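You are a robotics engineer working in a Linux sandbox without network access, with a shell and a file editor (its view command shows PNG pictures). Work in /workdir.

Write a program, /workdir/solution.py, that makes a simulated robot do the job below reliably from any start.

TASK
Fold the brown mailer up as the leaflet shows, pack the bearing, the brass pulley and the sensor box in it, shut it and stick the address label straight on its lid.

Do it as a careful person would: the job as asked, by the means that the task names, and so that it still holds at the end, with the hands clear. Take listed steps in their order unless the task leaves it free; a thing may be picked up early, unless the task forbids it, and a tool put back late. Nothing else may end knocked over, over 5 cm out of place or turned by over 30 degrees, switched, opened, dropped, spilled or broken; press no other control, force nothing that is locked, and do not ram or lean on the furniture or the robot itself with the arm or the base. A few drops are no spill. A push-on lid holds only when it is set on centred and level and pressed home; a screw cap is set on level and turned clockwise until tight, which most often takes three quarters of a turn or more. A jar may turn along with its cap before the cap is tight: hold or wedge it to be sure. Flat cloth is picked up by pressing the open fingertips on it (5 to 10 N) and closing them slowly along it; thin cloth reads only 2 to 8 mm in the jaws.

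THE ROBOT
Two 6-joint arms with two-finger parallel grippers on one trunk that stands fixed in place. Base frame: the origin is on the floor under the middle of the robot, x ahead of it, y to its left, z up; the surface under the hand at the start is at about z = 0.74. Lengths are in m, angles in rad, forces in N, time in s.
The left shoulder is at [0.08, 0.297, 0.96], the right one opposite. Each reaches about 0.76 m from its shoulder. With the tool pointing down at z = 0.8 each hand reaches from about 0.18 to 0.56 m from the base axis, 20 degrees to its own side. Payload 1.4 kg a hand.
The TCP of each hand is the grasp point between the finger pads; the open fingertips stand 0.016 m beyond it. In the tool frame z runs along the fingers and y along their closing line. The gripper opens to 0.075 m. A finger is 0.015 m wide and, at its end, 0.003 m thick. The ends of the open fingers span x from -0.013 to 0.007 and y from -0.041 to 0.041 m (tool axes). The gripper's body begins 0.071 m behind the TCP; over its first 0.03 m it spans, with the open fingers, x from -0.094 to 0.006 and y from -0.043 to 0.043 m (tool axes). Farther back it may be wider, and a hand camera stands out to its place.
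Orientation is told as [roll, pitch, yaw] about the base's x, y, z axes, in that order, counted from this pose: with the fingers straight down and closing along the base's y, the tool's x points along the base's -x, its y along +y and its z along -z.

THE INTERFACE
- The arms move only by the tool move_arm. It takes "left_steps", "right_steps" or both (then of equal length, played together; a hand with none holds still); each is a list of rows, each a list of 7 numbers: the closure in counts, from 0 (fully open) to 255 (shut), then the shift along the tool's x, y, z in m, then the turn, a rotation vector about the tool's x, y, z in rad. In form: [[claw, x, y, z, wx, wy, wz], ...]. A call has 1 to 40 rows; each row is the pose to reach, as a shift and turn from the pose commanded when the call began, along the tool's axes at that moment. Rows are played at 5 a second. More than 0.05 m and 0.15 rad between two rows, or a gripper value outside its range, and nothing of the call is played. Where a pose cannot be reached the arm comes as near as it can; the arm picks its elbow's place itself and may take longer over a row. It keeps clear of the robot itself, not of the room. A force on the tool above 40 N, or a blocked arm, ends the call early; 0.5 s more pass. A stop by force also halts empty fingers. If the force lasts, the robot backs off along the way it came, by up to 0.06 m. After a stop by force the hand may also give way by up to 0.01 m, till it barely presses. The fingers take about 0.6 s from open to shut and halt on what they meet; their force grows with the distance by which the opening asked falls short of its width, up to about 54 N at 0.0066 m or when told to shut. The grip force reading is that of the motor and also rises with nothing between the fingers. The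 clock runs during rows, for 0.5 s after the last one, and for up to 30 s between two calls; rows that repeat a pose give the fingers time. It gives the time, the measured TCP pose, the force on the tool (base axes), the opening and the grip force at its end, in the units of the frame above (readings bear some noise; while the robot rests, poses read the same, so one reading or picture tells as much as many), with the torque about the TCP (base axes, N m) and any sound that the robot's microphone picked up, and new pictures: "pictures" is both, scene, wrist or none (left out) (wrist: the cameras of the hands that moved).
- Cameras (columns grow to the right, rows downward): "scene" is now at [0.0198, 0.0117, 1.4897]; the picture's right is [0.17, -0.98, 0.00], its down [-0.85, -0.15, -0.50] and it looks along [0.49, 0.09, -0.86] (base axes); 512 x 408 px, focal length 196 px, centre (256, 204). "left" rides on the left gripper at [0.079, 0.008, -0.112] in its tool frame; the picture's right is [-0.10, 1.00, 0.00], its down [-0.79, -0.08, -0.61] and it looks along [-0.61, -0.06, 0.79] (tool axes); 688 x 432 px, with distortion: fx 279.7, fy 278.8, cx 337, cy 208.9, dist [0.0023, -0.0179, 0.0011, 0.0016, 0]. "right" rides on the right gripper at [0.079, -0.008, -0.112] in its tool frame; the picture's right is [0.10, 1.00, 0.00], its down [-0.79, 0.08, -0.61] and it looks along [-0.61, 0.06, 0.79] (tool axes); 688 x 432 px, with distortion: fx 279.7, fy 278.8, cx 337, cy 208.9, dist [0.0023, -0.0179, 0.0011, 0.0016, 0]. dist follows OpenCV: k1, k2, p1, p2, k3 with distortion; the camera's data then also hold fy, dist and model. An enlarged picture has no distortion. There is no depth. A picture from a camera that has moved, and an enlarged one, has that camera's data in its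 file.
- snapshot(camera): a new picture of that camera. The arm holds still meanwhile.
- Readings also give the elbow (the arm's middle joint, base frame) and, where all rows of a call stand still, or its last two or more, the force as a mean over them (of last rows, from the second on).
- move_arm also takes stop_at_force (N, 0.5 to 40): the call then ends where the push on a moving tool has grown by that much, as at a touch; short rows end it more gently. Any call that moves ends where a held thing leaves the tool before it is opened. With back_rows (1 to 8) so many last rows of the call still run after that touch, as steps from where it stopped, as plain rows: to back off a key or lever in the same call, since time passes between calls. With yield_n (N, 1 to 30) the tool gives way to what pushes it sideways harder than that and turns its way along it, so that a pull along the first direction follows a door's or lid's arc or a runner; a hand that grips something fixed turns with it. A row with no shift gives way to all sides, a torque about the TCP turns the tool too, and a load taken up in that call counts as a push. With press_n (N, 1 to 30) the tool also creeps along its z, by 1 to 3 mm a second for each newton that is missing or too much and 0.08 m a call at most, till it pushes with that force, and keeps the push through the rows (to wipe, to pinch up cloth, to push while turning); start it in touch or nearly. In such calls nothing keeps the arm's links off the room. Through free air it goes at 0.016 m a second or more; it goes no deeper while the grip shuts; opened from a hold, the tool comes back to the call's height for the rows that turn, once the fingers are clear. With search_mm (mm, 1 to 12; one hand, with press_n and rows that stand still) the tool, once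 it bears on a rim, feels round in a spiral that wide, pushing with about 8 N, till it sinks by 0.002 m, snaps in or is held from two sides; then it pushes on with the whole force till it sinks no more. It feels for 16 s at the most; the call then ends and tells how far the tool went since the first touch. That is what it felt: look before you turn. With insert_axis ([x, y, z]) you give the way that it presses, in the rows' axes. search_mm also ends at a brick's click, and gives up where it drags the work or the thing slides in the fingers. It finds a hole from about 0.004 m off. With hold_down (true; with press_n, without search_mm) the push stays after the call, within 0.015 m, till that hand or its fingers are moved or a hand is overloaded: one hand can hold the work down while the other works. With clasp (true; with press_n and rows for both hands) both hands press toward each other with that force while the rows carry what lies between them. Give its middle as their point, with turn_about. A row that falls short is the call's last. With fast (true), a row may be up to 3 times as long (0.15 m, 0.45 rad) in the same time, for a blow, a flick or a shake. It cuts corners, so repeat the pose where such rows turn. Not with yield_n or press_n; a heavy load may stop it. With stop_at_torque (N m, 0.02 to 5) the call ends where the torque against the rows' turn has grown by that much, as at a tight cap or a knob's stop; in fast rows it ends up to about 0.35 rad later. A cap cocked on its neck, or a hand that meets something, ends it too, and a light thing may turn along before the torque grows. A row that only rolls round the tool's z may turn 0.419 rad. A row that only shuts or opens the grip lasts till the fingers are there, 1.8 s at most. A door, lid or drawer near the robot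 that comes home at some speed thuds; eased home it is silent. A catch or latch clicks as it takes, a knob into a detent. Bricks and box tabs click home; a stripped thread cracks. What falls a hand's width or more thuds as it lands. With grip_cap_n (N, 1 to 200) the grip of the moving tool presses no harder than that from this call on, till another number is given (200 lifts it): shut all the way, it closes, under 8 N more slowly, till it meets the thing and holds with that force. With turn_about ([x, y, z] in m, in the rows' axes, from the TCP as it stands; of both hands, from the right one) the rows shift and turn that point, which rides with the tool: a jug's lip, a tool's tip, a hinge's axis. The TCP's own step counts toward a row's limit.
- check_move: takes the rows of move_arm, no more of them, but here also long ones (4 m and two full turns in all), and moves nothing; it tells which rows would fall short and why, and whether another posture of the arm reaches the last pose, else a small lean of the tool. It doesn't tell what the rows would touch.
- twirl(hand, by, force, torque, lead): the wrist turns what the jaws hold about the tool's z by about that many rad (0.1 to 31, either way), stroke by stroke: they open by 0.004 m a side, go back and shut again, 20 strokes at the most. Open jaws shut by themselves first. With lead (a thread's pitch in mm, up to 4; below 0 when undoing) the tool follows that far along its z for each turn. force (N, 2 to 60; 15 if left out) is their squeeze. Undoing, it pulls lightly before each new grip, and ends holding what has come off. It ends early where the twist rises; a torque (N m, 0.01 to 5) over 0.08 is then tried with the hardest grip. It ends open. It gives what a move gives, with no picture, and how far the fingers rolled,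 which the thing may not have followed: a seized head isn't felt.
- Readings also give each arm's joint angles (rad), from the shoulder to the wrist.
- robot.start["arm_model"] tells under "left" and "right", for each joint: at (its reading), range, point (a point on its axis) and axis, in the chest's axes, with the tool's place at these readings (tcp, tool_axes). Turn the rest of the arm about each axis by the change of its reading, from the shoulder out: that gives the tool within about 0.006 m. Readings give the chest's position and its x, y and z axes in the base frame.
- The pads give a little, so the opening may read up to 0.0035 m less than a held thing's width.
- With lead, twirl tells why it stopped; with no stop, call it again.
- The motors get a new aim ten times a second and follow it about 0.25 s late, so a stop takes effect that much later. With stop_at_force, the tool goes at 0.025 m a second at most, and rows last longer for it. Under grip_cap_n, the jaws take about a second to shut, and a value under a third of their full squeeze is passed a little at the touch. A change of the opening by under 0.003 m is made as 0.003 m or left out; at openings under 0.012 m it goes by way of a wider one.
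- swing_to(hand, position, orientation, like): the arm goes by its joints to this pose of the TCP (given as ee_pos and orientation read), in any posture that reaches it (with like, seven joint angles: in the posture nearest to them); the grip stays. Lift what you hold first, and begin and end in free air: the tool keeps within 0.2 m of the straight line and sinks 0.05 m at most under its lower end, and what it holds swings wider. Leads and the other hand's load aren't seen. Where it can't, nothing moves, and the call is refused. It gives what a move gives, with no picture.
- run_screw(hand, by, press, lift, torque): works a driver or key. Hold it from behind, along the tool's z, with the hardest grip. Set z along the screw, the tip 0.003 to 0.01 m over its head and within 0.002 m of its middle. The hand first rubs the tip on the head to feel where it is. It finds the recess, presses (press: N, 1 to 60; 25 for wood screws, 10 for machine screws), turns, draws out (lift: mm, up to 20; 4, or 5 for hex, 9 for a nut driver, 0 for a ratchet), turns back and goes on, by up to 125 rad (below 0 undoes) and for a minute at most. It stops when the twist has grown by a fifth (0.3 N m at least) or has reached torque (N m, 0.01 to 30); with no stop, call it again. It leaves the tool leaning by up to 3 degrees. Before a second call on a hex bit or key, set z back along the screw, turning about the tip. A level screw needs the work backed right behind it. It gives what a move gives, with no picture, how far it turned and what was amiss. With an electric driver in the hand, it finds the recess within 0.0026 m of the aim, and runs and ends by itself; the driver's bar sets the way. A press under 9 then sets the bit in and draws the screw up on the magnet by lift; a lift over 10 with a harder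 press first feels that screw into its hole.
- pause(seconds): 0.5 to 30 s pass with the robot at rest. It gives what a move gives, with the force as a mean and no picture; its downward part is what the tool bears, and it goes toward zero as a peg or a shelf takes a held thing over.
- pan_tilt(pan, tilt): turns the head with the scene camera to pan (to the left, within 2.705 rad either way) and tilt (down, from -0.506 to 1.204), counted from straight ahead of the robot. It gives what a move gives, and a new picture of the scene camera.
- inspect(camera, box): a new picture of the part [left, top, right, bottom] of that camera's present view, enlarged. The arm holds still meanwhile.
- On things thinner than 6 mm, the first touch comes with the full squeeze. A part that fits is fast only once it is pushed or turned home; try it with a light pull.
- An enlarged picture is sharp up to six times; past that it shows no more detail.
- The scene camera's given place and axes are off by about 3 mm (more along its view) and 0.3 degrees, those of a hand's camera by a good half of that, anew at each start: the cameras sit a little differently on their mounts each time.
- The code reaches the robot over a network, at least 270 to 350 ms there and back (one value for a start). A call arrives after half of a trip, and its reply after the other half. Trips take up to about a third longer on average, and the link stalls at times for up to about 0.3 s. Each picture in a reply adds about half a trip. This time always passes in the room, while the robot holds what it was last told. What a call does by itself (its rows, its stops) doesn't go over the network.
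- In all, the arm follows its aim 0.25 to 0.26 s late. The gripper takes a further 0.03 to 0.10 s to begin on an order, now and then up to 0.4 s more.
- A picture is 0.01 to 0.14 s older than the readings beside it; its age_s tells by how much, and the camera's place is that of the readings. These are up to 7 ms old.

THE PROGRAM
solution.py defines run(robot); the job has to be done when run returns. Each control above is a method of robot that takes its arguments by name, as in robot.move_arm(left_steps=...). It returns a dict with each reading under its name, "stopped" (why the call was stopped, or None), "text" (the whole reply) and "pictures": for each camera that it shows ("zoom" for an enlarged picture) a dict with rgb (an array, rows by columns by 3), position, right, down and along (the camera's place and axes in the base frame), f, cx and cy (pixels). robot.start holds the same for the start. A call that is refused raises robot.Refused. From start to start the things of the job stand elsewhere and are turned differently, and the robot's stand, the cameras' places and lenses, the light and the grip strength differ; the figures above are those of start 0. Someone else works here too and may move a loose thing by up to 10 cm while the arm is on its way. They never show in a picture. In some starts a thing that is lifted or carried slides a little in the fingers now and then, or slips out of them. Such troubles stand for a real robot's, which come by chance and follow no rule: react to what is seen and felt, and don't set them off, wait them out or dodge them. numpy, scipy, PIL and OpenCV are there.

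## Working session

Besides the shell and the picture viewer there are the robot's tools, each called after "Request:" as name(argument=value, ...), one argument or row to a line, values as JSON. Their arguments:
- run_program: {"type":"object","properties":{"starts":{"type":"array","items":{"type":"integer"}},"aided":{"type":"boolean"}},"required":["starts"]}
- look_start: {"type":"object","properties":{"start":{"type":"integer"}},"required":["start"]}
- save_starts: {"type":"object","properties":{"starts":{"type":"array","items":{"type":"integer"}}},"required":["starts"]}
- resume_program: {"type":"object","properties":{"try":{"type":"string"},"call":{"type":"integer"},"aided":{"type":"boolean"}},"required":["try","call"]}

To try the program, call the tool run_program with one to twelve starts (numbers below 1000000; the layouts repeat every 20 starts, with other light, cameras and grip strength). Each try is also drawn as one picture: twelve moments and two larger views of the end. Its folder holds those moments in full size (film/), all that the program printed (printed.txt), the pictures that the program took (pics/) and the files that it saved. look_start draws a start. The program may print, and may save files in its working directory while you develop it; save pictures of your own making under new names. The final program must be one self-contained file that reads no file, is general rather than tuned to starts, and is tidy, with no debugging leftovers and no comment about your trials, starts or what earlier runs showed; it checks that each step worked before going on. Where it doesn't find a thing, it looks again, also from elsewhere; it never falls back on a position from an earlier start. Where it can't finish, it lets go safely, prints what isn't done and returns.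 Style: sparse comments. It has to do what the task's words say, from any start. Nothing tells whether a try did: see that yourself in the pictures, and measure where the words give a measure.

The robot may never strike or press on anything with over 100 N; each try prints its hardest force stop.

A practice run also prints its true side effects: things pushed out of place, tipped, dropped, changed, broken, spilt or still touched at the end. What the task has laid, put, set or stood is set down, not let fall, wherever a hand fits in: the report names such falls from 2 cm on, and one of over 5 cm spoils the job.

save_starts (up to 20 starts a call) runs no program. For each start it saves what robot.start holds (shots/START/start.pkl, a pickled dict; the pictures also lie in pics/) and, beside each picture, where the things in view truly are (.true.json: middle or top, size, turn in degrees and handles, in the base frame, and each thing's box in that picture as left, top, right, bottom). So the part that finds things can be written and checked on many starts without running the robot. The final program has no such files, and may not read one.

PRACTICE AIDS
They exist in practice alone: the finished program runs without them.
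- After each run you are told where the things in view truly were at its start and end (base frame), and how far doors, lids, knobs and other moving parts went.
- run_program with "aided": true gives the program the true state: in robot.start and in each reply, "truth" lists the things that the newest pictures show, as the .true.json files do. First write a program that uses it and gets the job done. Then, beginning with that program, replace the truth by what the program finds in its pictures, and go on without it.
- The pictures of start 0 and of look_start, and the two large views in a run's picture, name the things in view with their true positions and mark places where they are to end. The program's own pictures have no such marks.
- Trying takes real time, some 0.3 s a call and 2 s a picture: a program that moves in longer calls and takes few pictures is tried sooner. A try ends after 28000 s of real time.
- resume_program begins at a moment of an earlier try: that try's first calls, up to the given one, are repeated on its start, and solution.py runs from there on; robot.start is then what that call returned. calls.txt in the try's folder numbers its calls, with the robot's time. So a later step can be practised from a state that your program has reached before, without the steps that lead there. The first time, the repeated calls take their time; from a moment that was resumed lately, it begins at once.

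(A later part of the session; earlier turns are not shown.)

Request:
run_program(
  starts=[41,42,43,45,46,47],
  aided=true,
)

```text
start 41: the program ran to its end; ended at 422 s after 141 calls; force stops 1, the hardest at 40 N; side effects: spares box front is still touched; picture: runs/085_start41/film.png
truly, at the start (base frame, m): brown mailer middle [0.371, -0.027, 0.741], turned -99.0 degrees; bearing middle [0.399, 0.262, 0.749], turned -117.0 degrees; brown mailer inside top [0.375, -0.028, 0.743], turned -99.0 degrees; brass pulley middle [0.486, 0.278, 0.753], turned -111.0 degrees; sensor box middle [0.547, 0.114, 0.753], turned 149.0 degrees; address label middle [0.46, -0.329, 0.815], turned -91.0 degrees; brown mailer right front ear middle [0.278, -0.121, 0.741], turned to -0.0 degrees (shut 90.0, open 0.0); brown mailer right outer wall middle [0.353, -0.141, 0.741], turned to -0.0 degrees (shut 90.0, open 0.0); brown mailer right wall top middle [0.348, -0.17, 0.741], turned to -0.0 degrees (shut 90.0, open 0.0); brown mailer right inner wall middle [0.343, -0.199, 0.741], turned to -0.0 degrees (shut 90.0, open 0.0); brown mailer front wall middle [0.294, -0.015, 0.741], turned to 0.0 degrees (shut 90.0, open 0.0); brown mailer right back ear middle [0.43, -0.145, 0.741], turned to 0.0 degrees (shut 90.0, open 0.0); brown mailer left front ear middle [0.313, 0.091, 0.741], turned to -0.0 degrees (shut 90.0, open 0.0); brown mailer back wall middle [0.448, -0.04, 0.741], turned to -0.0 degrees (shut 90.0, open 0.0); brown mailer left inner wall middle [0.399, 0.144, 0.741], turned to -0.0 degrees (shut 90.0, open 0.0); brown mailer left wall top middle [0.394, 0.116, 0.741], turned to -0.0 degrees (shut 90.0, open 0.0)
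truly, at the end (base frame, m): brown mailer middle [0.413, 0.03, 0.742], turned -91.0 degrees; bearing middle [0.389, 0.307, 0.749], turned -113.0 degrees; brown mailer inside top [0.417, 0.03, 0.743], turned -91.0 degrees; brass pulley middle [0.486, 0.278, 0.753], turned -111.0 degrees; address label middle [0.46, -0.329, 0.815], turned -91.0 degrees; brown mailer right front ear middle [0.381, -0.055, 0.768], turned to 89.4 degrees (shut 90.0, open 0.0); brown mailer right inner wall middle [0.412, -0.052, 0.771], turned to 104.5 degrees (shut 90.0, open 0.0); brown mailer right outer wall middle [0.412, -0.059, 0.768], turned to 89.6 degrees (shut 90.0, open 0.0); brown mailer right wall top middle [0.412, -0.055, 0.796], turned to 74.5 degrees (shut 90.0, open 0.0); brown mailer left front ear middle [0.36, 0.138, 0.766], turned to -1.1 degrees (shut 90.0, open 0.0); brown mailer right back ear middle [0.445, -0.056, 0.77], turned to 89.4 degrees (shut 90.0, open 0.0); brown mailer front wall middle [0.359, 0.03, 0.768], turned to 85.9 degrees (shut 90.0, open 0.0); brown mailer left outer wall middle [0.414, 0.145, 0.742], turned to 0.8 degrees (shut 90.0, open 0.0); brown mailer left wall top middle [0.414, 0.175, 0.742], turned to 0.9 degrees (shut 90.0, open 0.0); brown mailer right lid wing middle [0.477, -0.067, 0.844], turned to 3.6 degrees (shut 90.0, open 0.0); brown mailer back wall middle [0.468, 0.029, 0.768], turned to 81.9 degrees (shut 90.0, open 0.0)
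truly, parts that move: brown mailer right front ear turns from 90 (shut) to 0 (open) degrees: -0 at the start, -2.8 to 171.5 on the way, 89.4 at the end; brown mailer right outer wall turns from 90 (shut) to 0 (open) degrees: -0 at the start, -0 to 90.7 on the way, 89.6 at the end; brown mailer right wall top turns from 90 (shut) to 0 (open) degrees: -0 at the start, -0 to 106.7 on the way, 74.5 at the end; brown mailer right inner wall turns from 90 (shut) to 0 (open) degrees: -0 at the start, -0 to 122.2 on the way, 104.5 at the end; brown mailer front wall turns from 90 (shut) to 0 (open) degrees: 0 at the start, 0 to 136.9 on the way, 85.9 at the end; brown mailer right back ear turns from 90 (shut) to 0 (open) degrees: 0 at the start, -12.5 to 161.5 on the way, 89.4 at the end; brown mailer left front ear turns from 90 (shut) to 0 (open) degrees: -0 at the start, -1.3 to 0.1 on the way, -1.1 at the end; brown mailer back wall turns from 90 (shut) to 0 (open) degrees: -0 at the start, -0 to 142.5 on the way, 81.9 at the end

start 42: the program ran to its end; ended at 435 s after 147 calls; force stops 1, the hardest at 40 N; side effects: spares box front is still touched; spares box right roll is still touched; spares box right inner is still touched; picture: runs/085_start42/film.png
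truly, at the start (base frame, m): brown mailer middle [0.414, 0.085, 0.741], turned 118.0 degrees; bearing middle [0.618, 0.146, 0.749], turned 36.0 degrees; brown mailer inside top [0.41, 0.083, 0.743], turned 118.0 degrees; brass pulley middle [0.481, 0.241, 0.753], turned -58.0 degrees; sensor box middle [0.449, 0.343, 0.753], turned 84.0 degrees; address label middle [0.565, -0.356, 0.815], turned -106.0 degrees; brown mailer right inner wall middle [0.331, 0.237, 0.741], turned to 0.0 degrees (shut 90.0, open 0.0); brown mailer right wall top middle [0.345, 0.212, 0.741], turned to -0.0 degrees (shut 90.0, open 0.0); brown mailer lid middle [0.278, 0.011, 0.741], turned to -0.0 degrees (shut 90.0, open 0.0); brown mailer tuck flap middle [0.214, -0.024, 0.741], turned to -0.0 degrees (shut 90.0, open 0.0); brown mailer right outer wall middle [0.359, 0.186, 0.741], turned to -0.0 degrees (shut 90.0, open 0.0); brown mailer left lid wing middle [0.323, -0.074, 0.741], turned to 0.0 degrees (shut 90.0, open 0.0); brown mailer right back ear middle [0.295, 0.142, 0.741], turned to 0.0 degrees (shut 90.0, open 0.0); brown mailer back wall middle [0.345, 0.047, 0.741], turned to -0.0 degrees (shut 90.0, open 0.0); brown mailer right front ear middle [0.43, 0.215, 0.741], turned to -0.0 degrees (shut 90.0, open 0.0); brown mailer left back ear middle [0.398, -0.046, 0.741], turned to 0.0 degrees (shut 90.0, open 0.0)
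truly, at the end (base frame, m): brown mailer middle [0.423, 0.037, 0.741], turned -88.0 degrees; brown mailer inside top [0.427, 0.037, 0.743], turned -88.0 degrees; brass pulley middle [0.558, 0.302, 0.753], turned -60.0 degrees; address label middle [0.565, -0.356, 0.815], turned -106.0 degrees; brown mailer right front ear middle [0.394, -0.051, 0.769], turned to 84.6 degrees (shut 90.0, open 0.0); brown mailer right wall top middle [0.427, -0.077, 0.792], turned to 27.1 degrees (shut 90.0, open 0.0); brown mailer right outer wall middle [0.427, -0.064, 0.765], turned to 61.9 degrees (shut 90.0, open 0.0); brown mailer left front ear middle [0.365, 0.142, 0.766], turned to -1.0 degrees (shut 90.0, open 0.0); brown mailer right inner wall middle [0.427, -0.073, 0.82], turned to 10.4 degrees (shut 90.0, open 0.0); brown mailer front wall middle [0.369, 0.035, 0.768], turned to 83.9 degrees (shut 90.0, open 0.0); brown mailer right back ear middle [0.465, -0.049, 0.772], turned to 85.5 degrees (shut 90.0, open 0.0); brown mailer left outer wall middle [0.42, 0.151, 0.742], turned to 0.5 degrees (shut 90.0, open 0.0); brown mailer left wall top middle [0.419, 0.181, 0.742], turned to 1.0 degrees (shut 90.0, open 0.0); brown mailer right lid wing middle [0.496, -0.048, 0.845], turned to 58.9 degrees (shut 90.0, open 0.0); brown mailer left back ear middle [0.482, 0.146, 0.764], turned to -7.4 degrees (shut 90.0, open 0.0); brown mailer left inner wall middle [0.418, 0.21, 0.743], turned to 0.0 degrees (shut 90.0, open 0.0)
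truly, parts that move: brown mailer right inner wall turns from 90 (shut) to 0 (open) degrees: 0 at the start, 0 to 33.4 on the way, 10.4 at the end; brown mailer right wall top turns from 90 (shut) to 0 (open) degrees: -0 at the start, -0 to 107.4 on the way, 27.1 at the end; brown mailer lid turns from 90 (shut) to 0 (open) degrees: -0 at the start, -3.5 to 6.1 on the way, 0.1 at the end; brown mailer tuck flap turns from 90 (shut) to 0 (open) degrees: -0 at the start, -0 to 0.5 on the way, 0.5 at the end; brown mailer right outer wall turns from 90 (shut) to 0 (open) degrees: -0 at the start, -0.1 to 90.5 on the way, 61.9 at the end; brown mailer left lid wing turns from 90 (shut) to 0 (open) degrees: 0 at the start, -0.3 to 1.3 on the way, 1.3 at the end; brown mailer right back ear turns from 90 (shut) to 0 (open) degrees: 0 at the start, -17.6 to 157.2 on the way, 85.5 at the end; brown mailer back wall turns from 90 (shut) to 0 (open) degrees: -0 at the start, -0.1 to 145.4 on the way, 71.1 at the end

start 43: the program ran to its end; ended at 330 s after 99 calls; force stops 2, the hardest at 40 N; side effects: spares box front is still touched; spares box right inner is still touched; picture: runs/085_start43/film.png
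truly, at the start (base frame, m): brown mailer middle [0.346, 0.071, 0.741], turned -114.0 degrees; bearing middle [0.549, 0.307, 0.749], turned -101.0 degrees; brown mailer inside top [0.35, 0.07, 0.743], turned -114.0 degrees; brass pulley middle [0.403, 0.308, 0.753], turned -56.0 degrees; sensor box middle [0.528, 0.426, 0.753], turned 89.0 degrees; address label middle [0.527, -0.271, 0.815], turned -124.0 degrees; brown mailer right wall top middle [0.287, -0.061, 0.741], turned to -0.0 degrees (shut 90.0, open 0.0); brown mailer right inner wall middle [0.275, -0.087, 0.741], turned to -0.0 degrees (shut 90.0, open 0.0); brown mailer right outer wall middle [0.299, -0.034, 0.741], turned to -0.0 degrees (shut 90.0, open 0.0); brown mailer right front ear middle [0.233, 0.005, 0.741], turned to -0.0 degrees (shut 90.0, open 0.0); brown mailer right back ear middle [0.372, -0.058, 0.741], turned to 0.0 degrees (shut 90.0, open 0.0); brown mailer front wall middle [0.275, 0.103, 0.741], turned to 0.0 degrees (shut 90.0, open 0.0); brown mailer back wall middle [0.418, 0.039, 0.741], turned to -0.0 degrees (shut 90.0, open 0.0); brown mailer right lid wing middle [0.449, -0.08, 0.741], turned to 0.0 degrees (shut 90.0, open 0.0); brown mailer lid middle [0.487, 0.008, 0.741], turned to -0.0 degrees (shut 90.0, open 0.0); brown mailer left front ear middle [0.32, 0.2, 0.741], turned to -0.0 degrees (shut 90.0, open 0.0)
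truly, at the end (base frame, m): brown mailer middle [0.397, 0.04, 0.742], turned -92.0 degrees; bearing middle [0.549, 0.307, 0.749], turned -101.0 degrees; brown mailer inside top [0.401, 0.04, 0.743], turned -92.0 degrees; brass pulley middle [0.403, 0.308, 0.753], turned -56.0 degrees; address label middle [0.527, -0.271, 0.815], turned -124.0 degrees; brown mailer right front ear middle [0.364, -0.044, 0.768], turned to 89.3 degrees (shut 90.0, open 0.0); brown mailer right inner wall middle [0.395, -0.033, 0.776], turned to 102.6 degrees (shut 90.0, open 0.0); brown mailer right outer wall middle [0.394, -0.049, 0.768], turned to 88.1 degrees (shut 90.0, open 0.0); brown mailer right wall top middle [0.394, -0.047, 0.797], turned to 52.7 degrees (shut 90.0, open 0.0); brown mailer left front ear middle [0.347, 0.149, 0.767], turned to -1.0 degrees (shut 90.0, open 0.0); brown mailer right back ear middle [0.427, -0.046, 0.769], turned to 89.1 degrees (shut 90.0, open 0.0); brown mailer front wall middle [0.344, 0.042, 0.768], turned to 87.5 degrees (shut 90.0, open 0.0); brown mailer left outer wall middle [0.4, 0.155, 0.742], turned to 0.9 degrees (shut 90.0, open 0.0); brown mailer left wall top middle [0.401, 0.185, 0.742], turned to 0.9 degrees (shut 90.0, open 0.0); brown mailer back wall middle [0.452, 0.039, 0.768], turned to 82.5 degrees (shut 90.0, open 0.0); brown mailer right lid wing middle [0.459, -0.058, 0.844], turned to -1.5 degrees (shut 90.0, open 0.0)
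truly, parts that move: brown mailer right wall top turns from 90 (shut) to 0 (open) degrees: -0 at the start, -0 to 78.3 on the way, 52.7 at the end; brown mailer right inner wall turns from 90 (shut) to 0 (open) degrees: -0 at the start, -0 to 134.6 on the way, 102.6 at the end; brown mailer right outer wall turns from 90 (shut) to 0 (open) degrees: -0 at the start, -0 to 90.5 on the way, 88.1 at the end; brown mailer right front ear turns from 90 (shut) to 0 (open) degrees: -0 at the start, -4 to 171.9 on the way, 89.3 at the end; brown mailer right back ear turns from 90 (shut) to 0 (open) degrees: 0 at the start, -18 to 164.3 on the way, 89.1 at the end; brown mailer front wall turns from 90 (shut) to 0 (open) degrees: 0 at the start, 0 to 137.1 on the way, 87.5 at the end; brown mailer back wall turns from 90 (shut) to 0 (open) degrees: -0 at the start, -0 to 145.5 on the way, 82.5 at the end; brown mailer right lid wing turns from 90 (shut) to 0 (open) degrees: 0 at the start, -25.8 to 47.7 on the way, -1.5 at the end

start 45: the program ran to its end; ended at 806 s after 302 calls; force stops 0; side effects: spares label is still touched; picture: runs/085_start45/film.png
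truly, at the start (base frame, m): brown mailer middle [0.458, -0.097, 0.741], turned -55.0 degrees; bearing middle [0.674, 0.143, 0.749], turned -14.0 degrees; brown mailer inside top [0.461, -0.095, 0.743], turned -55.0 degrees; brass pulley middle [0.557, 0.192, 0.753], turned 25.0 degrees; sensor box middle [0.469, 0.202, 0.753], turned -81.0 degrees; address label middle [0.599, -0.495, 0.815], turned -60.0 degrees; brown mailer left front ear middle [0.334, -0.052, 0.741], turned to -0.0 degrees (shut 90.0, open 0.0); brown mailer front wall middle [0.394, -0.141, 0.741], turned to 0.0 degrees (shut 90.0, open 0.0); brown mailer left inner wall middle [0.359, 0.046, 0.741], turned to -0.0 degrees (shut 90.0, open 0.0); brown mailer left wall top middle [0.375, 0.022, 0.741], turned to -0.0 degrees (shut 90.0, open 0.0); brown mailer left outer wall middle [0.392, -0.002, 0.741], turned to -0.0 degrees (shut 90.0, open 0.0); brown mailer left back ear middle [0.46, 0.035, 0.741], turned to 0.0 degrees (shut 90.0, open 0.0); brown mailer right front ear middle [0.456, -0.229, 0.741], turned to -0.0 degrees (shut 90.0, open 0.0); brown mailer left lid wing middle [0.531, 0.071, 0.741], turned to 0.0 degrees (shut 90.0, open 0.0); brown mailer right outer wall middle [0.523, -0.191, 0.741], turned to -0.0 degrees (shut 90.0, open 0.0); brown mailer back wall middle [0.522, -0.052, 0.741], turned to -0.0 degrees (shut 90.0, open 0.0)
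truly, at the end (base frame, m): brown mailer middle [0.444, 0.011, 0.741], turned -93.0 degrees; sensor box middle [0.444, 0.037, 0.756], turned -4.0 degrees; address label middle [0.43, -0.004, 0.801], turned -87.0 degrees; brown mailer lid middle [0.444, 0.011, 0.798], turned to 83.9 degrees (shut 90.0, open 0.0); brown mailer tuck flap middle [0.384, 0.014, 0.782], turned to 65.9 degrees (shut 90.0, open 0.0); brown mailer front wall middle [0.393, 0.014, 0.768], turned to 91.2 degrees (shut 90.0, open 0.0); brown mailer right lid wing middle [0.437, -0.066, 0.779], turned to 88.6 degrees (shut 90.0, open 0.0); brown mailer right wall top middle [0.439, -0.074, 0.795], turned to 83.6 degrees (shut 90.0, open 0.0); brown mailer right inner wall middle [0.439, -0.07, 0.77], turned to 95.6 degrees (shut 90.0, open 0.0); brown mailer right outer wall middle [0.439, -0.078, 0.768], turned to 89.5 degrees (shut 90.0, open 0.0); brown mailer left outer wall middle [0.449, 0.099, 0.768], turned to 89.5 degrees (shut 90.0, open 0.0); leaflet middle [0.827, -0.104, 0.873], turned -89.0 degrees
truly, parts that move: brown mailer left front ear turns from 90 (shut) to 0 (open) degrees: -0 at the start, -2.1 to 166.3 on the way, 89.4 at the end; brown mailer front wall turns from 90 (shut) to 0 (open) degrees: 0 at the start, 0 to 137.6 on the way, 91.2 at the end; brown mailer left inner wall turns from 90 (shut) to 0 (open) degrees: -0 at the start, -0 to 116.3 on the way, 96.3 at the end; brown mailer left wall top turns from 90 (shut) to 0 (open) degrees: -0 at the start, -0 to 109.9 on the way, 82.8 at the end; brown mailer left outer wall turns from 90 (shut) to 0 (open) degrees: -0 at the start, -0.4 to 90.5 on the way, 89.5 at the end; brown mailer left back ear turns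 from 90 (shut) to 0 (open) degrees: 0 at the start, -15.6 to 172 on the way, 89.4 at the end; brown mailer right front ear turns from 90 (shut) to 0 (open) degrees: -0 at the start, -4.2 to 170.6 on the way, 89.5 at the end; brown mailer left lid wing turns from 90 (shut) to 0 (open) degrees: 0 at the start, -1.1 to 172 on the way, 103.1 at the end

start 46: the program ran to its end; ended at 137 s after 49 calls; force stops 0; side effects: none; picture: runs/085_start46/film.png
truly, at the start (base frame, m): brown mailer middle [0.325, -0.153, 0.741], turned -30.0 degrees; bearing middle [0.208, 0.188, 0.749], turned -131.0 degrees; brown mailer inside top [0.327, -0.15, 0.743], turned -30.0 degrees; brass pulley middle [0.488, 0.132, 0.753], turned 132.0 degrees; sensor box middle [0.344, 0.209, 0.753], turned -94.0 degrees; address label middle [0.289, -0.435, 0.815], turned -121.0 degrees; brown mailer left lid wing middle [0.32, 0.029, 0.741], turned to 0.0 degrees (shut 90.0, open 0.0); brown mailer tuck flap middle [0.44, 0.043, 0.741], turned to -0.0 degrees (shut 90.0, open 0.0); brown mailer left back ear middle [0.271, -0.033, 0.741], turned to 0.0 degrees (shut 90.0, open 0.0); brown mailer lid middle [0.403, -0.02, 0.741], turned to -0.0 degrees (shut 90.0, open 0.0); brown mailer front wall middle [0.286, -0.221, 0.741], turned to 0.0 degrees (shut 90.0, open 0.0); brown mailer left outer wall middle [0.226, -0.095, 0.741], turned to -0.0 degrees (shut 90.0, open 0.0); brown mailer back wall middle [0.365, -0.086, 0.741], turned to -0.0 degrees (shut 90.0, open 0.0); brown mailer left front ear middle [0.194, -0.165, 0.741], turned to -0.0 degrees (shut 90.0, open 0.0); brown mailer left wall top middle [0.2, -0.08, 0.741], turned to -0.0 degrees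 (shut 90.0, open 0.0); brown mailer left inner wall middle [0.175, -0.066, 0.741], turned to -0.0 degrees (shut 90.0, open 0.0)
truly, at the end (base frame, m): brown mailer middle [0.325, -0.153, 0.741], turned -30.0 degrees; bearing middle [0.208, 0.188, 0.749], turned -131.0 degrees; brown mailer inside top [0.327, -0.15, 0.743], turned -30.0 degrees; brass pulley middle [0.488, 0.132, 0.753], turned 132.0 degrees; sensor box middle [0.506, 0.314, 0.753], turned 180.0 degrees; address label middle [0.289, -0.435, 0.815], turned -121.0 degrees; label feeder middle [0.327, -0.457, 0.777], turned -121.0 degrees; brown mailer right front ear middle [0.379, -0.274, 0.741], turned to -0.0 degrees (shut 90.0, open 0.0); brown mailer front wall middle [0.286, -0.221, 0.741], turned to 0.0 degrees (shut 90.0, open 0.0); brown mailer right outer wall middle [0.424, -0.212, 0.741], turned to -0.0 degrees (shut 90.0, open 0.0); brown mailer right wall top middle [0.45, -0.227, 0.741], turned to -0.0 degrees (shut 90.0, open 0.0); brown mailer right inner wall middle [0.475, -0.241, 0.741], turned to -0.0 degrees (shut 90.0, open 0.0); brown mailer left front ear middle [0.194, -0.165, 0.741], turned to -0.0 degrees (shut 90.0, open 0.0)
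truly, parts that move: brown mailer left lid wing turns from 90 (shut) to 0 (open) degrees: 0 at the start, 0 to 0 on the way, 0 at the end; brown mailer tuck flap turns from 90 (shut) to 0 (open) degrees: -0 at the start, -0 to -0 on the way, -0 at the end; brown mailer left back ear turns from 90 (shut) to 0 (open) degrees: 0 at the start, 0 to 0 on the way, 0 at the end; brown mailer lid turns from 90 (shut) to 0 (open) degrees: -0 at the start, -0 to -0 on the way, -0 at the end; brown mailer front wall turns from 90 (shut) to 0 (open) degrees: 0 at the start, 0 to 0 on the way, 0 at the end; brown mailer left outer wall turns from 90 (shut) to 0 (open) degrees: -0 at the start, -0 to -0 on the way, -0 at the end; brown mailer back wall turns from 90 (shut) to 0 (open) degrees: -0 at the start, -0 to -0 on the way, -0 at the end; brown mailer left front ear turns from 90 (shut) to 0 (open) degrees: -0 at the start, -0 to -0 on the way, -0 at the end

start 47: the program ran to its end; ended at 505 s after 159 calls; force stops 0; side effects: spares box is still touched; picture: runs/085_start47/film.png
truly, at the start (base frame, m): brown mailer middle [0.345, -0.092, 0.741], turned 57.0 degrees; bearing middle [0.296, 0.19, 0.749], turned 116.0 degrees; brown mailer inside top [0.342, -0.09, 0.743], turned 57.0 degrees; brass pulley middle [0.367, 0.323, 0.753], turned -43.0 degrees; sensor box middle [0.546, 0.284, 0.753], turned 143.0 degrees; address label middle [0.501, -0.348, 0.815], turned -125.0 degrees; brown mailer back wall middle [0.279, -0.05, 0.741], turned to -0.0 degrees (shut 90.0, open 0.0); brown mailer left back ear middle [0.223, -0.141, 0.741], turned to 0.0 degrees (shut 90.0, open 0.0); brown mailer lid middle [0.215, -0.009, 0.741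], turned to -0.0 degrees (shut 90.0, open 0.0); brown mailer right lid wing middle [0.266, 0.073, 0.741], turned to 0.0 degrees (shut 90.0, open 0.0); brown mailer left lid wing middle [0.162, -0.089, 0.741], turned to 0.0 degrees (shut 90.0, open 0.0); brown mailer right back ear middle [0.338, 0.04, 0.741], turned to 0.0 degrees (shut 90.0, open 0.0); brown mailer left outer wall middle [0.283, -0.189, 0.741], turned to -0.0 degrees (shut 90.0, open 0.0); brown mailer left wall top middle [0.267, -0.214, 0.741], turned to -0.0 degrees (shut 90.0, open 0.0); brown mailer tuck flap middle [0.154, 0.03, 0.741], turned to -0.0 degrees (shut 90.0, open 0.0); brown mailer front wall middle [0.41, -0.134, 0.741], turned to 0.0 degrees (shut 90.0, open 0.0)
truly, at the end (base frame, m): brown mailer middle [0.329, 0.063, 0.741], turned -81.0 degrees; brown mailer inside top [0.333, 0.063, 0.743], turned -81.0 degrees; brass pulley middle [0.422, 0.202, 0.753], turned -116.0 degrees; sensor box middle [0.615, 0.222, 0.753], turned -160.0 degrees; brown mailer front wall middle [0.254, 0.05, 0.749], turned to 17.5 degrees (shut 90.0, open 0.0); brown mailer left outer wall middle [0.31, 0.176, 0.742], turned to 1.0 degrees (shut 90.0, open 0.0); brown mailer left front ear middle [0.237, 0.156, 0.749], turned to 0.6 degrees (shut 90.0, open 0.0); brown mailer left wall top middle [0.305, 0.206, 0.742], turned to 0.5 degrees (shut 90.0, open 0.0); brown mailer back wall middle [0.406, 0.076, 0.742], turned to 1.2 degrees (shut 90.0, open 0.0); brown mailer left back ear middle [0.387, 0.181, 0.746], turned to 9.2 degrees (shut 90.0, open 0.0); brown mailer right inner wall middle [0.357, -0.109, 0.742], turned to 0.2 degrees (shut 90.0, open 0.0); brown mailer left inner wall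 middle [0.3, 0.234, 0.743], turned to 0.6 degrees (shut 90.0, open 0.0); brown mailer right wall top middle [0.353, -0.08, 0.742], turned to 0.0 degrees (shut 90.0, open 0.0); brown mailer right front ear middle [0.275, -0.051, 0.76], turned to 31.9 degrees (shut 90.0, open 0.0); brown mailer right outer wall middle [0.348, -0.051, 0.742], turned to 0.1 degrees (shut 90.0, open 0.0); brown mailer right back ear middle [0.422, -0.03, 0.742], turned to 0.9 degrees (shut 90.0, open 0.0)
truly, parts that move: brown mailer back wall turns from 90 (shut) to 0 (open) degrees: -0 at the start, -1.4 to 15.2 on the way, 1.2 at the end; brown mailer left back ear turns from 90 (shut) to 0 (open) degrees: 0 at the start, 0 to 26.1 on the way, 9.2 at the end; brown mailer lid turns from 90 (shut) to 0 (open) degrees: -0 at the start, -2.8 to 5.7 on the way, -1.9 at the end; brown mailer right lid wing turns from 90 (shut) to 0 (open) degrees: 0 at the start, 0 to 4.5 on the way, 1.4 at the end; brown mailer left lid wing turns from 90 (shut) to 0 (open) degrees: 0 at the start, -6.2 to 2.8 on the way, 2 at the end; brown mailer right back ear turns from 90 (shut) to 0 (open) degrees: 0 at the start, 0 to 3.8 on the way, 0.9 at the end; brown mailer left outer wall turns from 90 (shut) to 0 (open) degrees: -0 at the start, -0.5 to 4.7 on the way, 1 at the end; brown mailer left wall top turns from 90 (shut) to 0 (open) degrees: -0 at the start, -0 to 1.1 on the way, 0.5 at the end
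```

```bash
cd /workdir; ./lg 085 '==|FAIL|look|rror|!!'
```

```text
## 085_start41
 3 look (367 -32 -99) seen 0.98 err(-4 -5 -0.2) | 
== survey: call 6 sim 19 real 37
== cal: call 9 sim 30 real 65
== plan: call 9 sim 30 real 72
!! stopped in row 3 (left hand): the held thing left the tool; the commanded pose is now the 2 of 3 []
!! stopped in row 1 (left hand): the held thing left the tool; the commanded pose is now the 0 of 3 []
== clear: call 52 sim 130 real 220
 54 look (363 -37 -101) seen 0.99 err(-5 -5 -0.3) | 
 64 look (352 29 -90) seen 0.99 err(-4 -5 -0.2) | 
== blank: call 65 sim 160 real 262
== cal2: call 68 sim 173 real 287
 70 look (351 29 -90) seen 0.94 err(-5 -5 -0.3) front=3 right front ear=2 | 
 78 look (352 30 -90) seen 0.72 err(-4 -5 -0.3) front=19 right front ear=26 | fw=20 rfe=26
 85 look (353 30 -89) seen 0.94 err(-5 -5 0.0) front=66 right front ear=-2 | rfe=6
== front: call 86 sim 232 real 409
101 look (361 43 -101) seen 0.87 err(-4 -4 0.0) back=79 lid=4 right wing=7 | rfe=7 rlw=3.9
== back: call 102 sim 299 real 554
104 look (410 31 -90) seen 0.66 err(-4 -5 -0.3) back=76 lid=3 | bw=78 fw=86 rfe=7
== take: call 105 sim 310 real 582
119 look (411 31 -89) seen 0.74 err(-4 -5 -0.0) back=74 lid=2 | fw=86 rfe=90 rlw=3.7
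== ears1: call 120 sim 357 real 734
!! stopped in row 3 (right hand): the force on the tool passed its limit at 40 N (the reading 2 of 7 []
FAILED a side wall does not latch
## 085_start42
 3 look (412 82 119) seen 0.92 err(-2 -3 -0.0) | 
== survey: call 6 sim 19 real 43
== cal: call 9 sim 29 real 71
== plan: call 9 sim 29 real 86
== clear: call 38 sim 97 real 193
 40 look (412 82 119) seen 0.92 err(-2 -3 -0.0) | 
 50 look (384 61 -175) seen 0.94 err(-1 -3 0.3) | 
 60 look (360 13 -101) seen 0.98 err(-2 -3 0.3) | 
 70 look (357 31 -90) seen 0.97 err(-2 -3 0.3) | 
== blank: call 71 sim 178 real 321
== cal2: call 74 sim 190 real 345
 76 look (357 31 -90) seen 0.94 err(-2 -3 0.3) front=2 right front ear=1 | rbe=2.2
 84 look (359 32 -89) seen 0.71 err(-1 -3 0.2) front=16 right front ear=26 | fw=18 rfe=26
 91 look (363 33 -89) seen 0.94 err(-2 -3 0.3) front=68 right front ear=27 | rbe=2.2 rfe=4.8
== front: call 92 sim 248 real 469
107 look (387 52 -105) seen 0.79 err(-2 -2 0.3) back=81 lid=4 right wing=3 | rbe=-8 rfe=5
== back: call 108 sim 313 real 619
110 look (415 32 -89) seen 0.69 err(-2 -2 0.0) back=76 lid=4 | bw=79 fw=85 lbe=-8 rfe=5
== take: call 111 sim 324 real 649
125 look (418 34 -88) seen 0.62 err(-2 -3 -0.1) back=79 lid=-0 | fw=85 lbe=-8 rfe=89 rlw=58
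== ears1: call 126 sim 370 real 797
!! stopped in row 3 (right hand): the force on the tool passed its limit at 40 N (the reading 2 of 7 []
FAILED a side wall does not latch
## 085_start43
 3 look (342 73 -114) seen 0.96 err(-4 2 0.3) | 
== survey: call 6 sim 19 real 37
== cal: call 9 sim 30 real 66
== plan: call 9 sim 30 real 74
== clear: call 9 sim 30 real 74
 11 look (342 73 -114) seen 0.96 err(-4 2 0.3) | 
 20 look (352 46 -89) seen 0.96 err(-4 2 0.3) | 
== blank: call 21 sim 69 real 128
== cal2: call 24 sim 81 real 155
 26 look (352 46 -89) seen 0.93 err(-4 2 0.3) front=1 right front ear=0 | 
 34 look (352 47 -89) seen 0.71 err(-3 2 -0.2) front=18 right front ear=26 | fw=20 rfe=26
 41 look (353 46 -89) seen 0.91 err(-4 2 0.2) front=66 right front ear=-1 | 
== front: call 42 sim 139 real 269
 57 look (381 62 -109) seen 0.77 err(-5 2 0.4) back=82 lid=1 right wing=-1 | rbe=-8
== back: call 58 sim 205 real 414
 60 look (399 48 -90) seen 0.71 err(-4 2 0.1) back=77 lid=2 | bw=79 fw=86 lbe=-8
== take: call 61 sim 215 real 438
 75 look (399 48 -90) seen 0.75 err(-4 2 0.1) back=83 lid=1 | fw=86 lbe=-8 rfe=90
== ears1: call 76 sim 261 real 561
!! stopped in row 3 (right hand): the held thing left the tool; the commanded pose is now the 2 of 13 []
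!! stopped in row 3 (right hand): the force on the tool passed its limit at 40 N (the reading 2 of 7 []
!! stopped in row 3 (right hand): the force on the tool passed its limit at 40 N (the reading 2 of 7 []
FAILED a side wall does not latch
## 085_start45
 3 look (463 -97 -55) seen 0.97 err(5 0 0.1) | 
== survey: call 6 sim 18 real 41
== cal: call 9 sim 30 real 71
== plan: call 9 sim 30 real 87
== clear: call 48 sim 124 real 231
 50 look (463 -97 -55) seen 0.97 err(5 0 0.1) | 
 60 look (399 5 -73) seen 0.96 err(5 1 0.4) | 
 70 look (384 12 -90) seen 0.94 err(4 0 0.3) | 
 79 look (383 12 -90) seen 0.94 err(5 0 0.2) | 
== blank: call 80 sim 206 real 348
== cal2: call 83 sim 219 real 375
 85 look (383 13 -90) seen 0.90 err(5 1 0.2) front=-2 right front ear=3 | 
 93 look (385 13 -90) seen 0.72 err(5 0 0.4) front=18 right front ear=24 | fw=21 rfe=25
100 look (388 12 -89) seen 0.92 err(5 0 0.0) front=64 right front ear=35 | 
== front: call 101 sim 278 real 502
116 look (399 27 -100) seen 0.82 err(4 1 -0.0) back=80 lid=4 right wing=7 | rbe=-5 rlw=4.5
== back: call 117 sim 343 real 656
119 look (408 29 -90) seen 0.76 err(4 0 0.0) back=76 lid=5 | bw=79 fw=87 lbe=-5
== take: call 120 sim 354 real 679
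134 look (409 29 -90) seen 0.74 err(5 0 -0.0) back=81 lid=2 | bw=83 fw=87 lbe=-5 rfe=90 rlw=4.4
== ears1: call 135 sim 401 real 792
== side1: call 145 sim 433 real 877
147 look (409 29 -90) seen 0.53 err(5 1 -0.0) back=88 lid=0 | bw=88 fw=88 rbe=89 rfe=89 riw=96 rlw=4.3 row=90 rwt=83
150 look (406 -11 -90) seen 0.62 err(5 0 -0.3) back=88 lid=1 | bw=88 fw=88 rbe=90 rfe=90 riw=97 rlw=4.3 row=90 rwt=84
== swap: call 151 sim 448 real 904
159 look (405 -12 -90) seen 0.58 err(4 0 0.1) back=88 lid=0 | bw=88 fw=90 rbe=90 rfe=90 riw=97 rlw=4.3 row=90 rwt=84
== ears2: call 160 sim 473 real 958
== side2: call 170 sim 505 real 1034
175 look (404 9 -90) seen 0.99 err(4 0 0.4) back=87 lid=2 left outer=88 right outer=88 | lfe=89 liw=96 low=90 lwt=83 rfe=89 riw=95 rlw=4.2 row=90 rwt=84
== set: call 176 sim 520 real 1067
194 look (407 -2 -87) seen 0.98 err(4 1 -0.0) lid=0 | 
== bearing: call 196 sim 563 real 1150
218 look (407 -2 -87) seen 0.98 err(4 1 0.1) lid=1 | 
== pulley: call 220 sim 608 real 1236
240 look (407 -2 -87) seen 0.98 err(4 1 0.1) lid=1 | 
== sensor: call 242 sim 650 real 1317
== wings: call 252 sim 689 real 1427
!! stopped in row 8 (right hand): the held thing left the tool; the commanded pose is now the 7 of 8 []
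== flap: call 261 sim 704 real 1479
268 look (403 -3 -83) seen 0.99 err(4 0 0.4) lid=153 | lbe=89 lfe=89 liw=96 llw=103 low=90 lwt=83 lid=52 rlw=88 rwt=84 tf=92
271 look (418 -1 -86) seen 0.99 err(4 0 -0.1) lid=122 | lfe=89 liw=96 llw=103 low=90 lwt=83 rfe=89 riw=96 rlw=87 row=90 rwt=84
== shut: call 272 sim 738 real 1567
274 look (446 13 -91) seen 0.99 err(4 0 0.3) lid=115 | lfe=89 llw=103 low=90 lwt=83 rbe=89 rfe=89 riw=96 rlw=86 row=90 rwt=84
== shove: call 275 sim 748 real 1584
== label: call 283 sim 765 real 1617
!! 20 of 21 ['rightn: row 5 (row 5: the arm would meet the other arm; short by 0.013 m and 0.035 rad)']
== lay: call 294 sim 789 real 1715
!! 39 of 87 ['left : row 21 (row 21: the arm would meet the other arm; short by 0.018 m and 0.052 rad)']
!! 39 of 50 ['left : row 1 (row 1: the arm would meet the other arm; short by 0.011 m and 0.035 rad)']
!! 12 of 13 ['left : row 1 (row 1: the arm would meet the other arm; short by 0.027 m and 0.087 rad)']
!! 21 of 22 ['left : row 1 (row 1: the arm would meet the other arm; short by 0.039 m and 0.07 rad)']
299 look (430 125 -121) seen 0.00 err(-14 114 -27.4) lid=108 | bw=92 fw=91 llw=103 lwt=83 lid=84 riw=96 rlw=89 row=90 rwt=84 tf=66
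== rub: call 301 sim 802 real 1760
## 085_start46
 3 look (325 -156 -30) seen 0.82 err(0 -3 -0.2) | 
== survey: call 6 sim 19 real 43
== cal: call 9 sim 31 real 71
== plan: call 9 sim 31 real 85
FAILED the bearing cannot be picked up
## 085_start47
 3 look (347 -94 57) seen 0.77 err(2 -2 0.2) | 
== survey: call 6 sim 19 real 42
== cal: call 9 sim 30 real 71
== plan: call 9 sim 30 real 86
== clear: call 23 sim 71 real 150
 25 look (347 -94 57) seen 0.77 err(2 -2 0.2) | 
!! 19 of 20 ["left : row 20 (row 20: the arm would meet the robot's body; short by 0.028 m and 0.0 rad)"]
 35 look (389 -5 -10) seen 0.94 err(2 -1 0.1) | 
 45 look (467 142 -120) seen 0.00 err(159 -287 -93.0) | llw=-6
 47 look (95 -330 105) seen 0.00 err(-212 -759 132.0) | llw=-6
!! 25 of 26 ["rightn: row 19 (row 19: the arm would meet the robot's body; short by 0.007 m and 0.017 rad)"]
!! 2 of 3 ["rightn: row 1 (row 1: the arm would meet the robot's body; short by 0.042 m and 0.052 rad)"]
!! 2 of 3 ["rightn: row 1 (row 1: the arm would meet the robot's body; short by 0.042 m and 0.07 rad)"]
!! 10 of 11 ["rightn: row 1 (row 1: the arm would meet the robot's body; short by 0.046 m and 0.07 rad)"]
!! 7 of 8 ["rightn: row 1 (row 1: the arm would meet the robot's body; short by 0.04 m and 0.052 rad)"]
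!! 39 of 41 ["rightn: row 1 (row 1: the arm would meet the robot's body; short by 0.042 m and 0.017 rad)"]
 56 look (366 126 -23) seen 0.09 err(1 -223 24.3) | 
 58 look (441 366 64) seen 0.08 err(76 17 110.8) | 
 68 look (435 -5 -11) seen 0.09 err(53 -22 30.0) | lbe=4.1
 70 look (387 17 -42) seen 0.62 err(5 0 -0.5) | lbe=4.1
 80 look (352 31 -81) seen 0.43 err(4 1 -1.0) | 
== blank: call 81 sim 228 real 444
== cal2: call 84 sim 242 real 474
 86 look (354 34 -81) seen 0.45 err(6 4 -1.2) front=-23 right front ear=20 | lbe=2.1
 94 look (351 32 -79) seen 0.46 err(3 -2 0.3) front=12 right front ear=25 | bw=13 fw=17 lbe=23 rfe=23
!! stopped in row 7 (right hand): the held thing left the tool; the commanded pose is now the 6 of 10 []
111 look (335 41 -84) seen 0.61 err(3 -1 0.0) front=11 right front ear=32 | fw=17 lbe=10
127 look (332 50 -84) seen 0.59 err(3 -2 -0.1) front=11 right front ear=33 | fw=17 lbe=9 rfe=31
143 look (333 55 -82) seen 0.55 err(3 -2 0.1) front=12 right front ear=33 | fw=18 lbe=9 rfe=32
FAILED the front wall does not stay up
```

View /workdir/runs/085_start45/film.png

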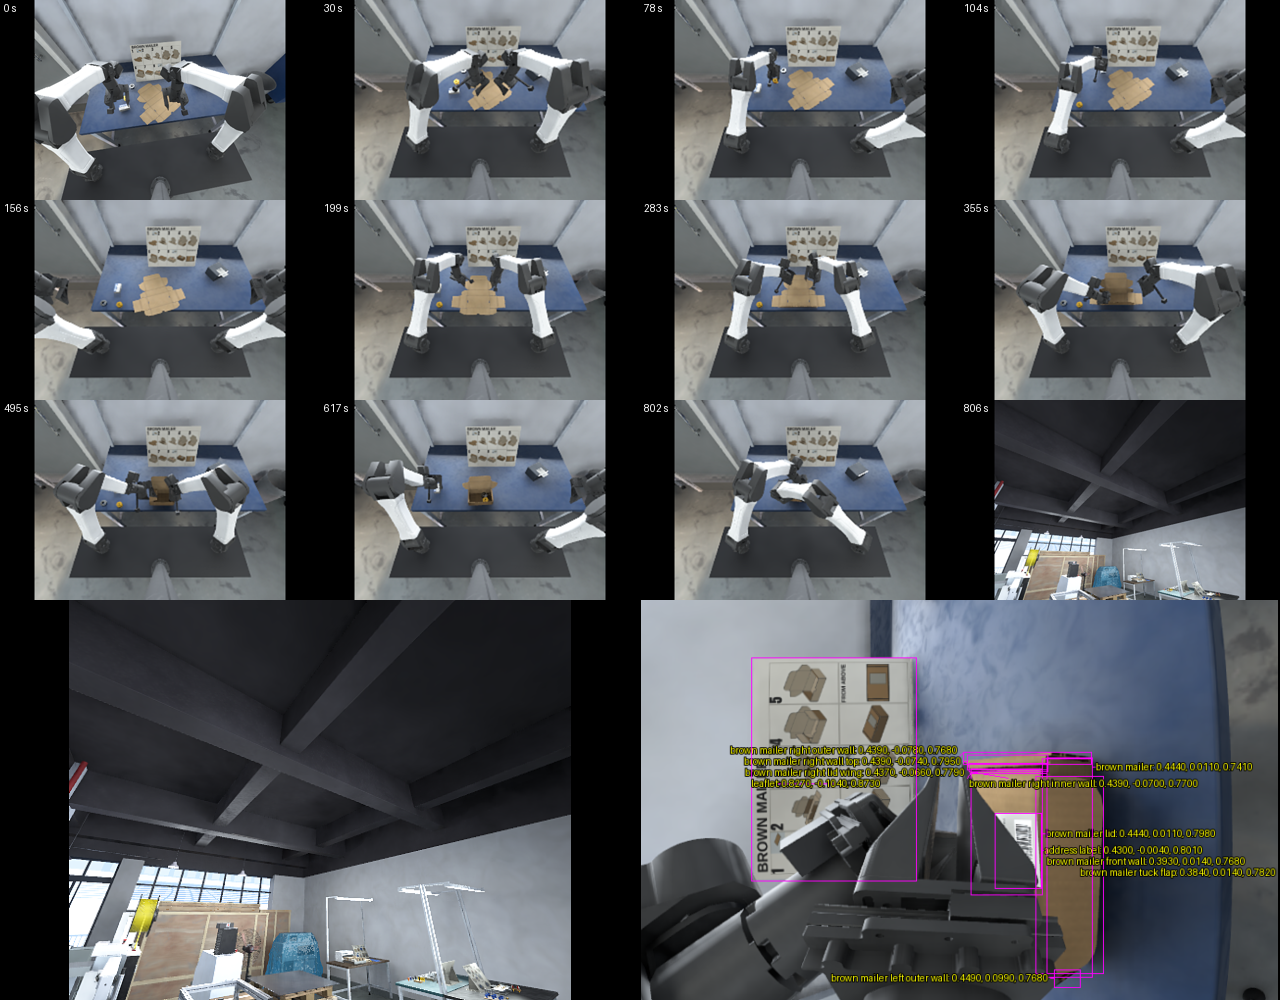

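```bash
cd /workdir; sed -n '/== cal2/,$p' runs/085_start45/log.txt | sed 's/  */ /g' | grep -v '^==\|look'
```

```text
 87 [235] edge: r(94 -70 12) e(-4 -1 -1) g71 F(6 0 0) l(42 -24 5) e(6 0 -1) g0 F(1 0 25)
 89 [244] ear pinched: r(96 -90 15) e(0 -3 0) g2 F(0 -1 -1) l(42 -24 5) e(6 0 0) g0 F(0 0 24)
 90 [248] lifted: r(95 -60 39) e(-2 1 0) g3 F(5 -7 -4) l(42 -22 7) e(6 2 1) g0 F(3 1 27)
 94 [260] pushed: r(72 -34 39) e(0 9 4) g35 F(-4 -3 -5) l(41 -21 6) e(5 4 0) g0 F(1 1 24)
 95 [262] gripped: r(73 -48 35) e(1 8 3) g3 F(1 0 4) l(41 -20 6) e(5 5 0) g0 F(1 1 23)
 97 [268] bent: r(71 -20 28) e(-1 8 8) g3 F(2 -6 14)
 98 [272] released: r(74 -59 77) e(2 -3 -5) g30 F(0 0 -1)
103 [288] edge: r(84 170 16) e(-3 -1 0) g71 F(8 -3 0) l(61 146 4) e(6 -4 -2) g0 F(0 0 22)
105 [297] wing pinched: r(95 164 19) e(2 -1 -1) g2 F(0 -1 1) l(61 146 4) e(6 -4 -2) g0 F(1 0 23)
108 [314] moved: r(96 124 83) e(4 -3 -2) g2 F(0 -2 1) l(135 -6 2) e(3 -1 -2) g0 F(0 -2 26)
109 [319] wall 136: r(102 -16 82) e(3 2 -2) g2 F(-1 2 2) l(135 -6 2) e(3 -1 -2) g0 F(0 0 26)
111 [328] pressed: r(101 -24 73) e(2 8 14) g2 F(9 -9 15) l(44 37 17) e(-1 27 3) g0 F(0 3 19)
114 [337] released: r(133 27 139) e(0 1 -5) g31 F(0 1 -1) l(166 -19 110) e(1 1 -2) g0 F(0 1 -1)
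121 [357] ear start: r(120 79 25) e(1 -1 0) g0 F(1 -4 2)
122 [363] ear over: r(49 50 40) e(-3 13 14) g0 F(1 -2 1)
123 [366] ear free: r(127 18 74) e(-1 -4 -3) g0 F(0 2 0)
124 [369] ear start: r(122 -83 18) e(3 -6 -2) g0 F(2 -2 1)
125 [373] ear over: r(54 -46 18) e(2 -12 -3) g0 F(2 1 -2)
126 [375] ear free: r(130 -23 65) e(1 -3 -5) g0 F(0 -3 0)
127 [378] ear start: r(120 79 28) e(0 -2 3) g0 F(0 -2 1)
128 [383] ear over: r(50 51 40) e(-2 14 14) g0 F(1 -2 1)
129 [387] ear free: r(128 20 73) e(0 -2 -4) g0 F(-1 -1 -2)
131 [393] ear down: r(85 18 27) e(0 -7 -7) g2 F(0 2 11)
132 [396] let go: r(86 -3 80) e(1 1 -4) g30 F(-2 2 -1)
137 [409] edge: r(163 -32 12) e(-2 -5 -3) g70 F(4 1 -1) l(61 -56 23) e(5 0 -6) g2 F(0 -1 18)
138 [412] top bent: r(82 -30 41) e(11 -2 -2) g70 F(2 0 2)
139 [414] top free: r(130 -28 89) e(0 -1 -4) g70 F(-4 4 -1)
141 [422] side up: r(60 -30 70) e(-1 -6 -2) g75 F(4 -1 0)
143 [429] squeezed: r(85 -21 20) e(0 -1 -1) g9 F(1 -2 1)
144 [431] rolled: r(92 -24 19) e(-1 -4 -3) g14 F(2 -5 18) CLICK
152 [451] ear start: l(120 81 22) e(1 1 -1) g0 F(1 -4 2)
153 [456] ear over: l(52 46 29) e(0 9 5) g0 F(3 -2 1)
154 [460] ear free: l(128 24 70) e(0 2 -4) g0 F(-1 1 -1)
155 [462] ear start: l(121 -78 17) e(1 -1 -1) g0 F(1 0 2)
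156 [466] ear over: l(55 -43 15) e(3 -9 -4) g0 F(0 1 0)
157 [468] ear free: l(131 -18 60) e(3 1 -7) g0 F(-1 -2 0)
162 [481] edge: l(163 -25 13) e(-3 2 -2) g71 F(3 -1 -1) r(88 -26 22) e(5 -5 -6) g9 F(-2 1 13)
163 [484] top bent: l(78 -24 42) e(8 3 -1) g70 F(2 -1 2)
164 [486] top free: l(132 -24 92) e(1 4 -2) g70 F(-2 1 -3)
166 [495] side up: l(59 -26 70) e(-2 -1 -3) g73 F(3 0 0)
168 [501] squeezed: l(82 -17 22) e(-3 3 0) g8 F(0 0 -1)
169 [503] rolled: l(86 -20 22) e(-7 0 -1) g12 F(4 -5 16)
178 bearing 0.83 (363 421) err(1 2) tilt 0 space 23 grip [ 0. 42. 0. 0.08]
182 [533] shut: l(411 -35 6) e(-1 -2 -2) g46 F(0 0 1)
184 [536] lifted: l(413 -35 45) e(1 -1 1) g46 F(-2 0 -4)
185 [539] beside: l(214 -6 49) e(-1 -1 4) g46 F(0 0 0)
187 [543] over: l(-16 13 77) e(0 0 0) g46 F(-1 1 -2)
190 [549] there: l(-36 32 21) e(-1 -2 -1) g46 F(1 -1 1)
191 [551] down: l(-39 36 14) e(-4 2 8) g46 F(1 -2 3)
195 bearing 0.56 (434 -32) err(5 0) tilt 0 at [31. 26.]
199 pulley 0.63 (351 301) err(2 2) tilt 0 space 49 grip [ 0. 23. 0. 0.08]
204 [577] shut: l(305 -38 5) e(0 0 -2) g38 F(1 0 0)
206 [580] lifted: l(306 -38 43) e(1 0 1) g38 F(0 -2 -1)
207 [582] beside: l(215 -32 44) e(0 0 1) g38 F(1 -1 -3)
210 [588] over: l(3 -14 76) e(-1 0 1) g38 F(1 0 -1)
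214 [594] there: l(-36 -17 20) e(-1 -1 -1) g38 F(2 0 -2)
215 [596] down: l(-37 -16 13) e(-2 0 9) g38 F(1 -1 3)
219 pulley 0.74 (389 -41) err(5 0) tilt 0 at [ 38. -20.]
223 sensor box 0.78 (497 337) err(5 1 0) tilt 0 space 45 grip [-1. 36. 0. 0.08]
226 [621] shut: l(333 111 14) e(-1 -1 -1) g44 F(0 -1 1)
228 [623] lifted: l(335 112 50) e(1 -1 -1) g44 F(-1 -2 -1)
229 [626] beside: l(214 -14 53) e(-1 0 2) g44 F(1 0 0)
232 [631] over: l(26 3 82) e(-1 -1 -1) g44 F(1 -2 0)
236 [636] there: l(28 4 27) e(1 -2 -2) g44 F(0 0 0)
237 [638] down: l(27 5 20) e(0 -1 8) g44 F(1 -1 5)
241 sensor box 0.64 (404 24) err(5 1 0) tilt 0 at [-26. -1.]
244 [663] lid held: l(59 55 110) e(3 2 -1) g2 F(-1 -3 8)
245 [668] wing over: r(50 45 107) e(-2 -8 -3) g54 F(3 -3 0) l(58 54 110) e(2 1 -1) g2 F(-1 0 8)
247 [673] wing free: r(165 -23 107) e(0 -3 -4) g0 F(0 1 0) l(58 54 110) e(2 1 -1) g2 F(0 -1 7)
248 [679] flap pinched: l(58 54 110) e(2 1 -1) g2 F(1 -1 7) r(-8 52 161) e(2 2 -5) g2 F(0 -4 7)
250 [684] wing over: l(51 50 113) e(-1 -3 2) g54 F(1 -2 0) r(-8 51 161) e(2 0 -5) g2 F(-2 0 8)
251 [687] wing squeezed: l(52 48 109) e(0 -3 -2) g5 F(-1 -1 6) r(-8 50 161) e(2 0 -5) g2 F(0 0 8)
255 [694] flap 20 r 33 give -2 force 6.5: r(-10 69 186) e(0 -3 -6) g54 F(0 5 2) l(53 50 109) e(1 -2 -2) g5 F(-1 -8 7)
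256 [695] flap 20 r 33 give -2 force 5.6: r(-9 69 186) e(1 4 4) g54 F(1 6 6) l(53 49 109) e(1 -2 -2) g5 F(1 -5 8)
257 [697] flap 22 r 33 give -1 force 7.1: r(-9 68 185) e(1 4 3) g54 F(1 6 6) l(53 49 109) e(1 -2 -2) g5 F(-1 -8 8)
258 [698] flap 49 r 33 give -2 force 8.5: r(-9 55 177) e(1 -8 -5) g54 F(2 0 3) l(53 50 109) e(1 -2 -2) g6 F(0 -7 8)
259 [700] flap 79 r 30 give -0 force 7.3: r(-9 49 161) e(1 -4 -10) g54 F(0 6 6) l(53 49 109) e(1 -3 -2) g6 F(1 -6 7)
!! stopped in row 8 (right hand): the held thing left the tool; the commanded pose is now the 7 of 8 []
261 [705] flap held: r(-8 43 134) e(2 -1 2) g17 F(0 1 2) l(52 47 109) e(0 -4 -2) g5 F(0 -1 7)
262 [711] flap squeezed: r(-8 42 134) e(2 -3 2) g17 F(1 1 2)
263 [714] lowered: r(-7 -16 90) e(3 -3 -6) g17 F(1 -2 6)
264 [716] entered: r(-7 -29 67) e(3 2 -1) g21 F(0 1 2)
265 [718] unrolled: r(-7 -54 62) e(3 -3 -6) g56 F(2 -1 2)
266 [720] home: r(-3 -56 53) e(7 -2 2) g56 F(2 -2 17)
267 [724] off: r(164 -20 192) e(-1 0 0) g0 F(0 -4 -2)
275 [748] slope 20 room 12:
280 [758] at label: r(521 143 74) e(0 0 0) g28 F(0 -1 1)
283 [765] label up: r(530 127 131) e(0 1 -4) g0 F(0 1 -1)
289 [777] label down: r(17 -24 78) e(-1 2 10) g0 F(0 -2 3)
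291 [786] label free: r(20 -61 68) e(2 3 -6) g12 F(-1 0 0) l(-14 23 64) e(4 1 6) g0 F(0 0 14)
!! 20 of 21 ['rightn: row 5 (row 5: the arm would meet the other arm; short by 0.013 m and 0.035 rad)']
!! 39 of 87 ['left : row 21 (row 21: the arm would meet the other arm; short by 0.018 m and 0.052 rad)']
!! 39 of 50 ['left : row 1 (row 1: the arm would meet the other arm; short by 0.011 m and 0.035 rad)']
!! 12 of 13 ['left : row 1 (row 1: the arm would meet the other arm; short by 0.027 m and 0.087 rad)']
!! 21 of 22 ['left : row 1 (row 1: the arm would meet the other arm; short by 0.039 m and 0.07 rad)']
300 stuck label 0.40 (485 -51) err(55 -47 -80) tilt 5 at [64. 40.] askew -76.2
```

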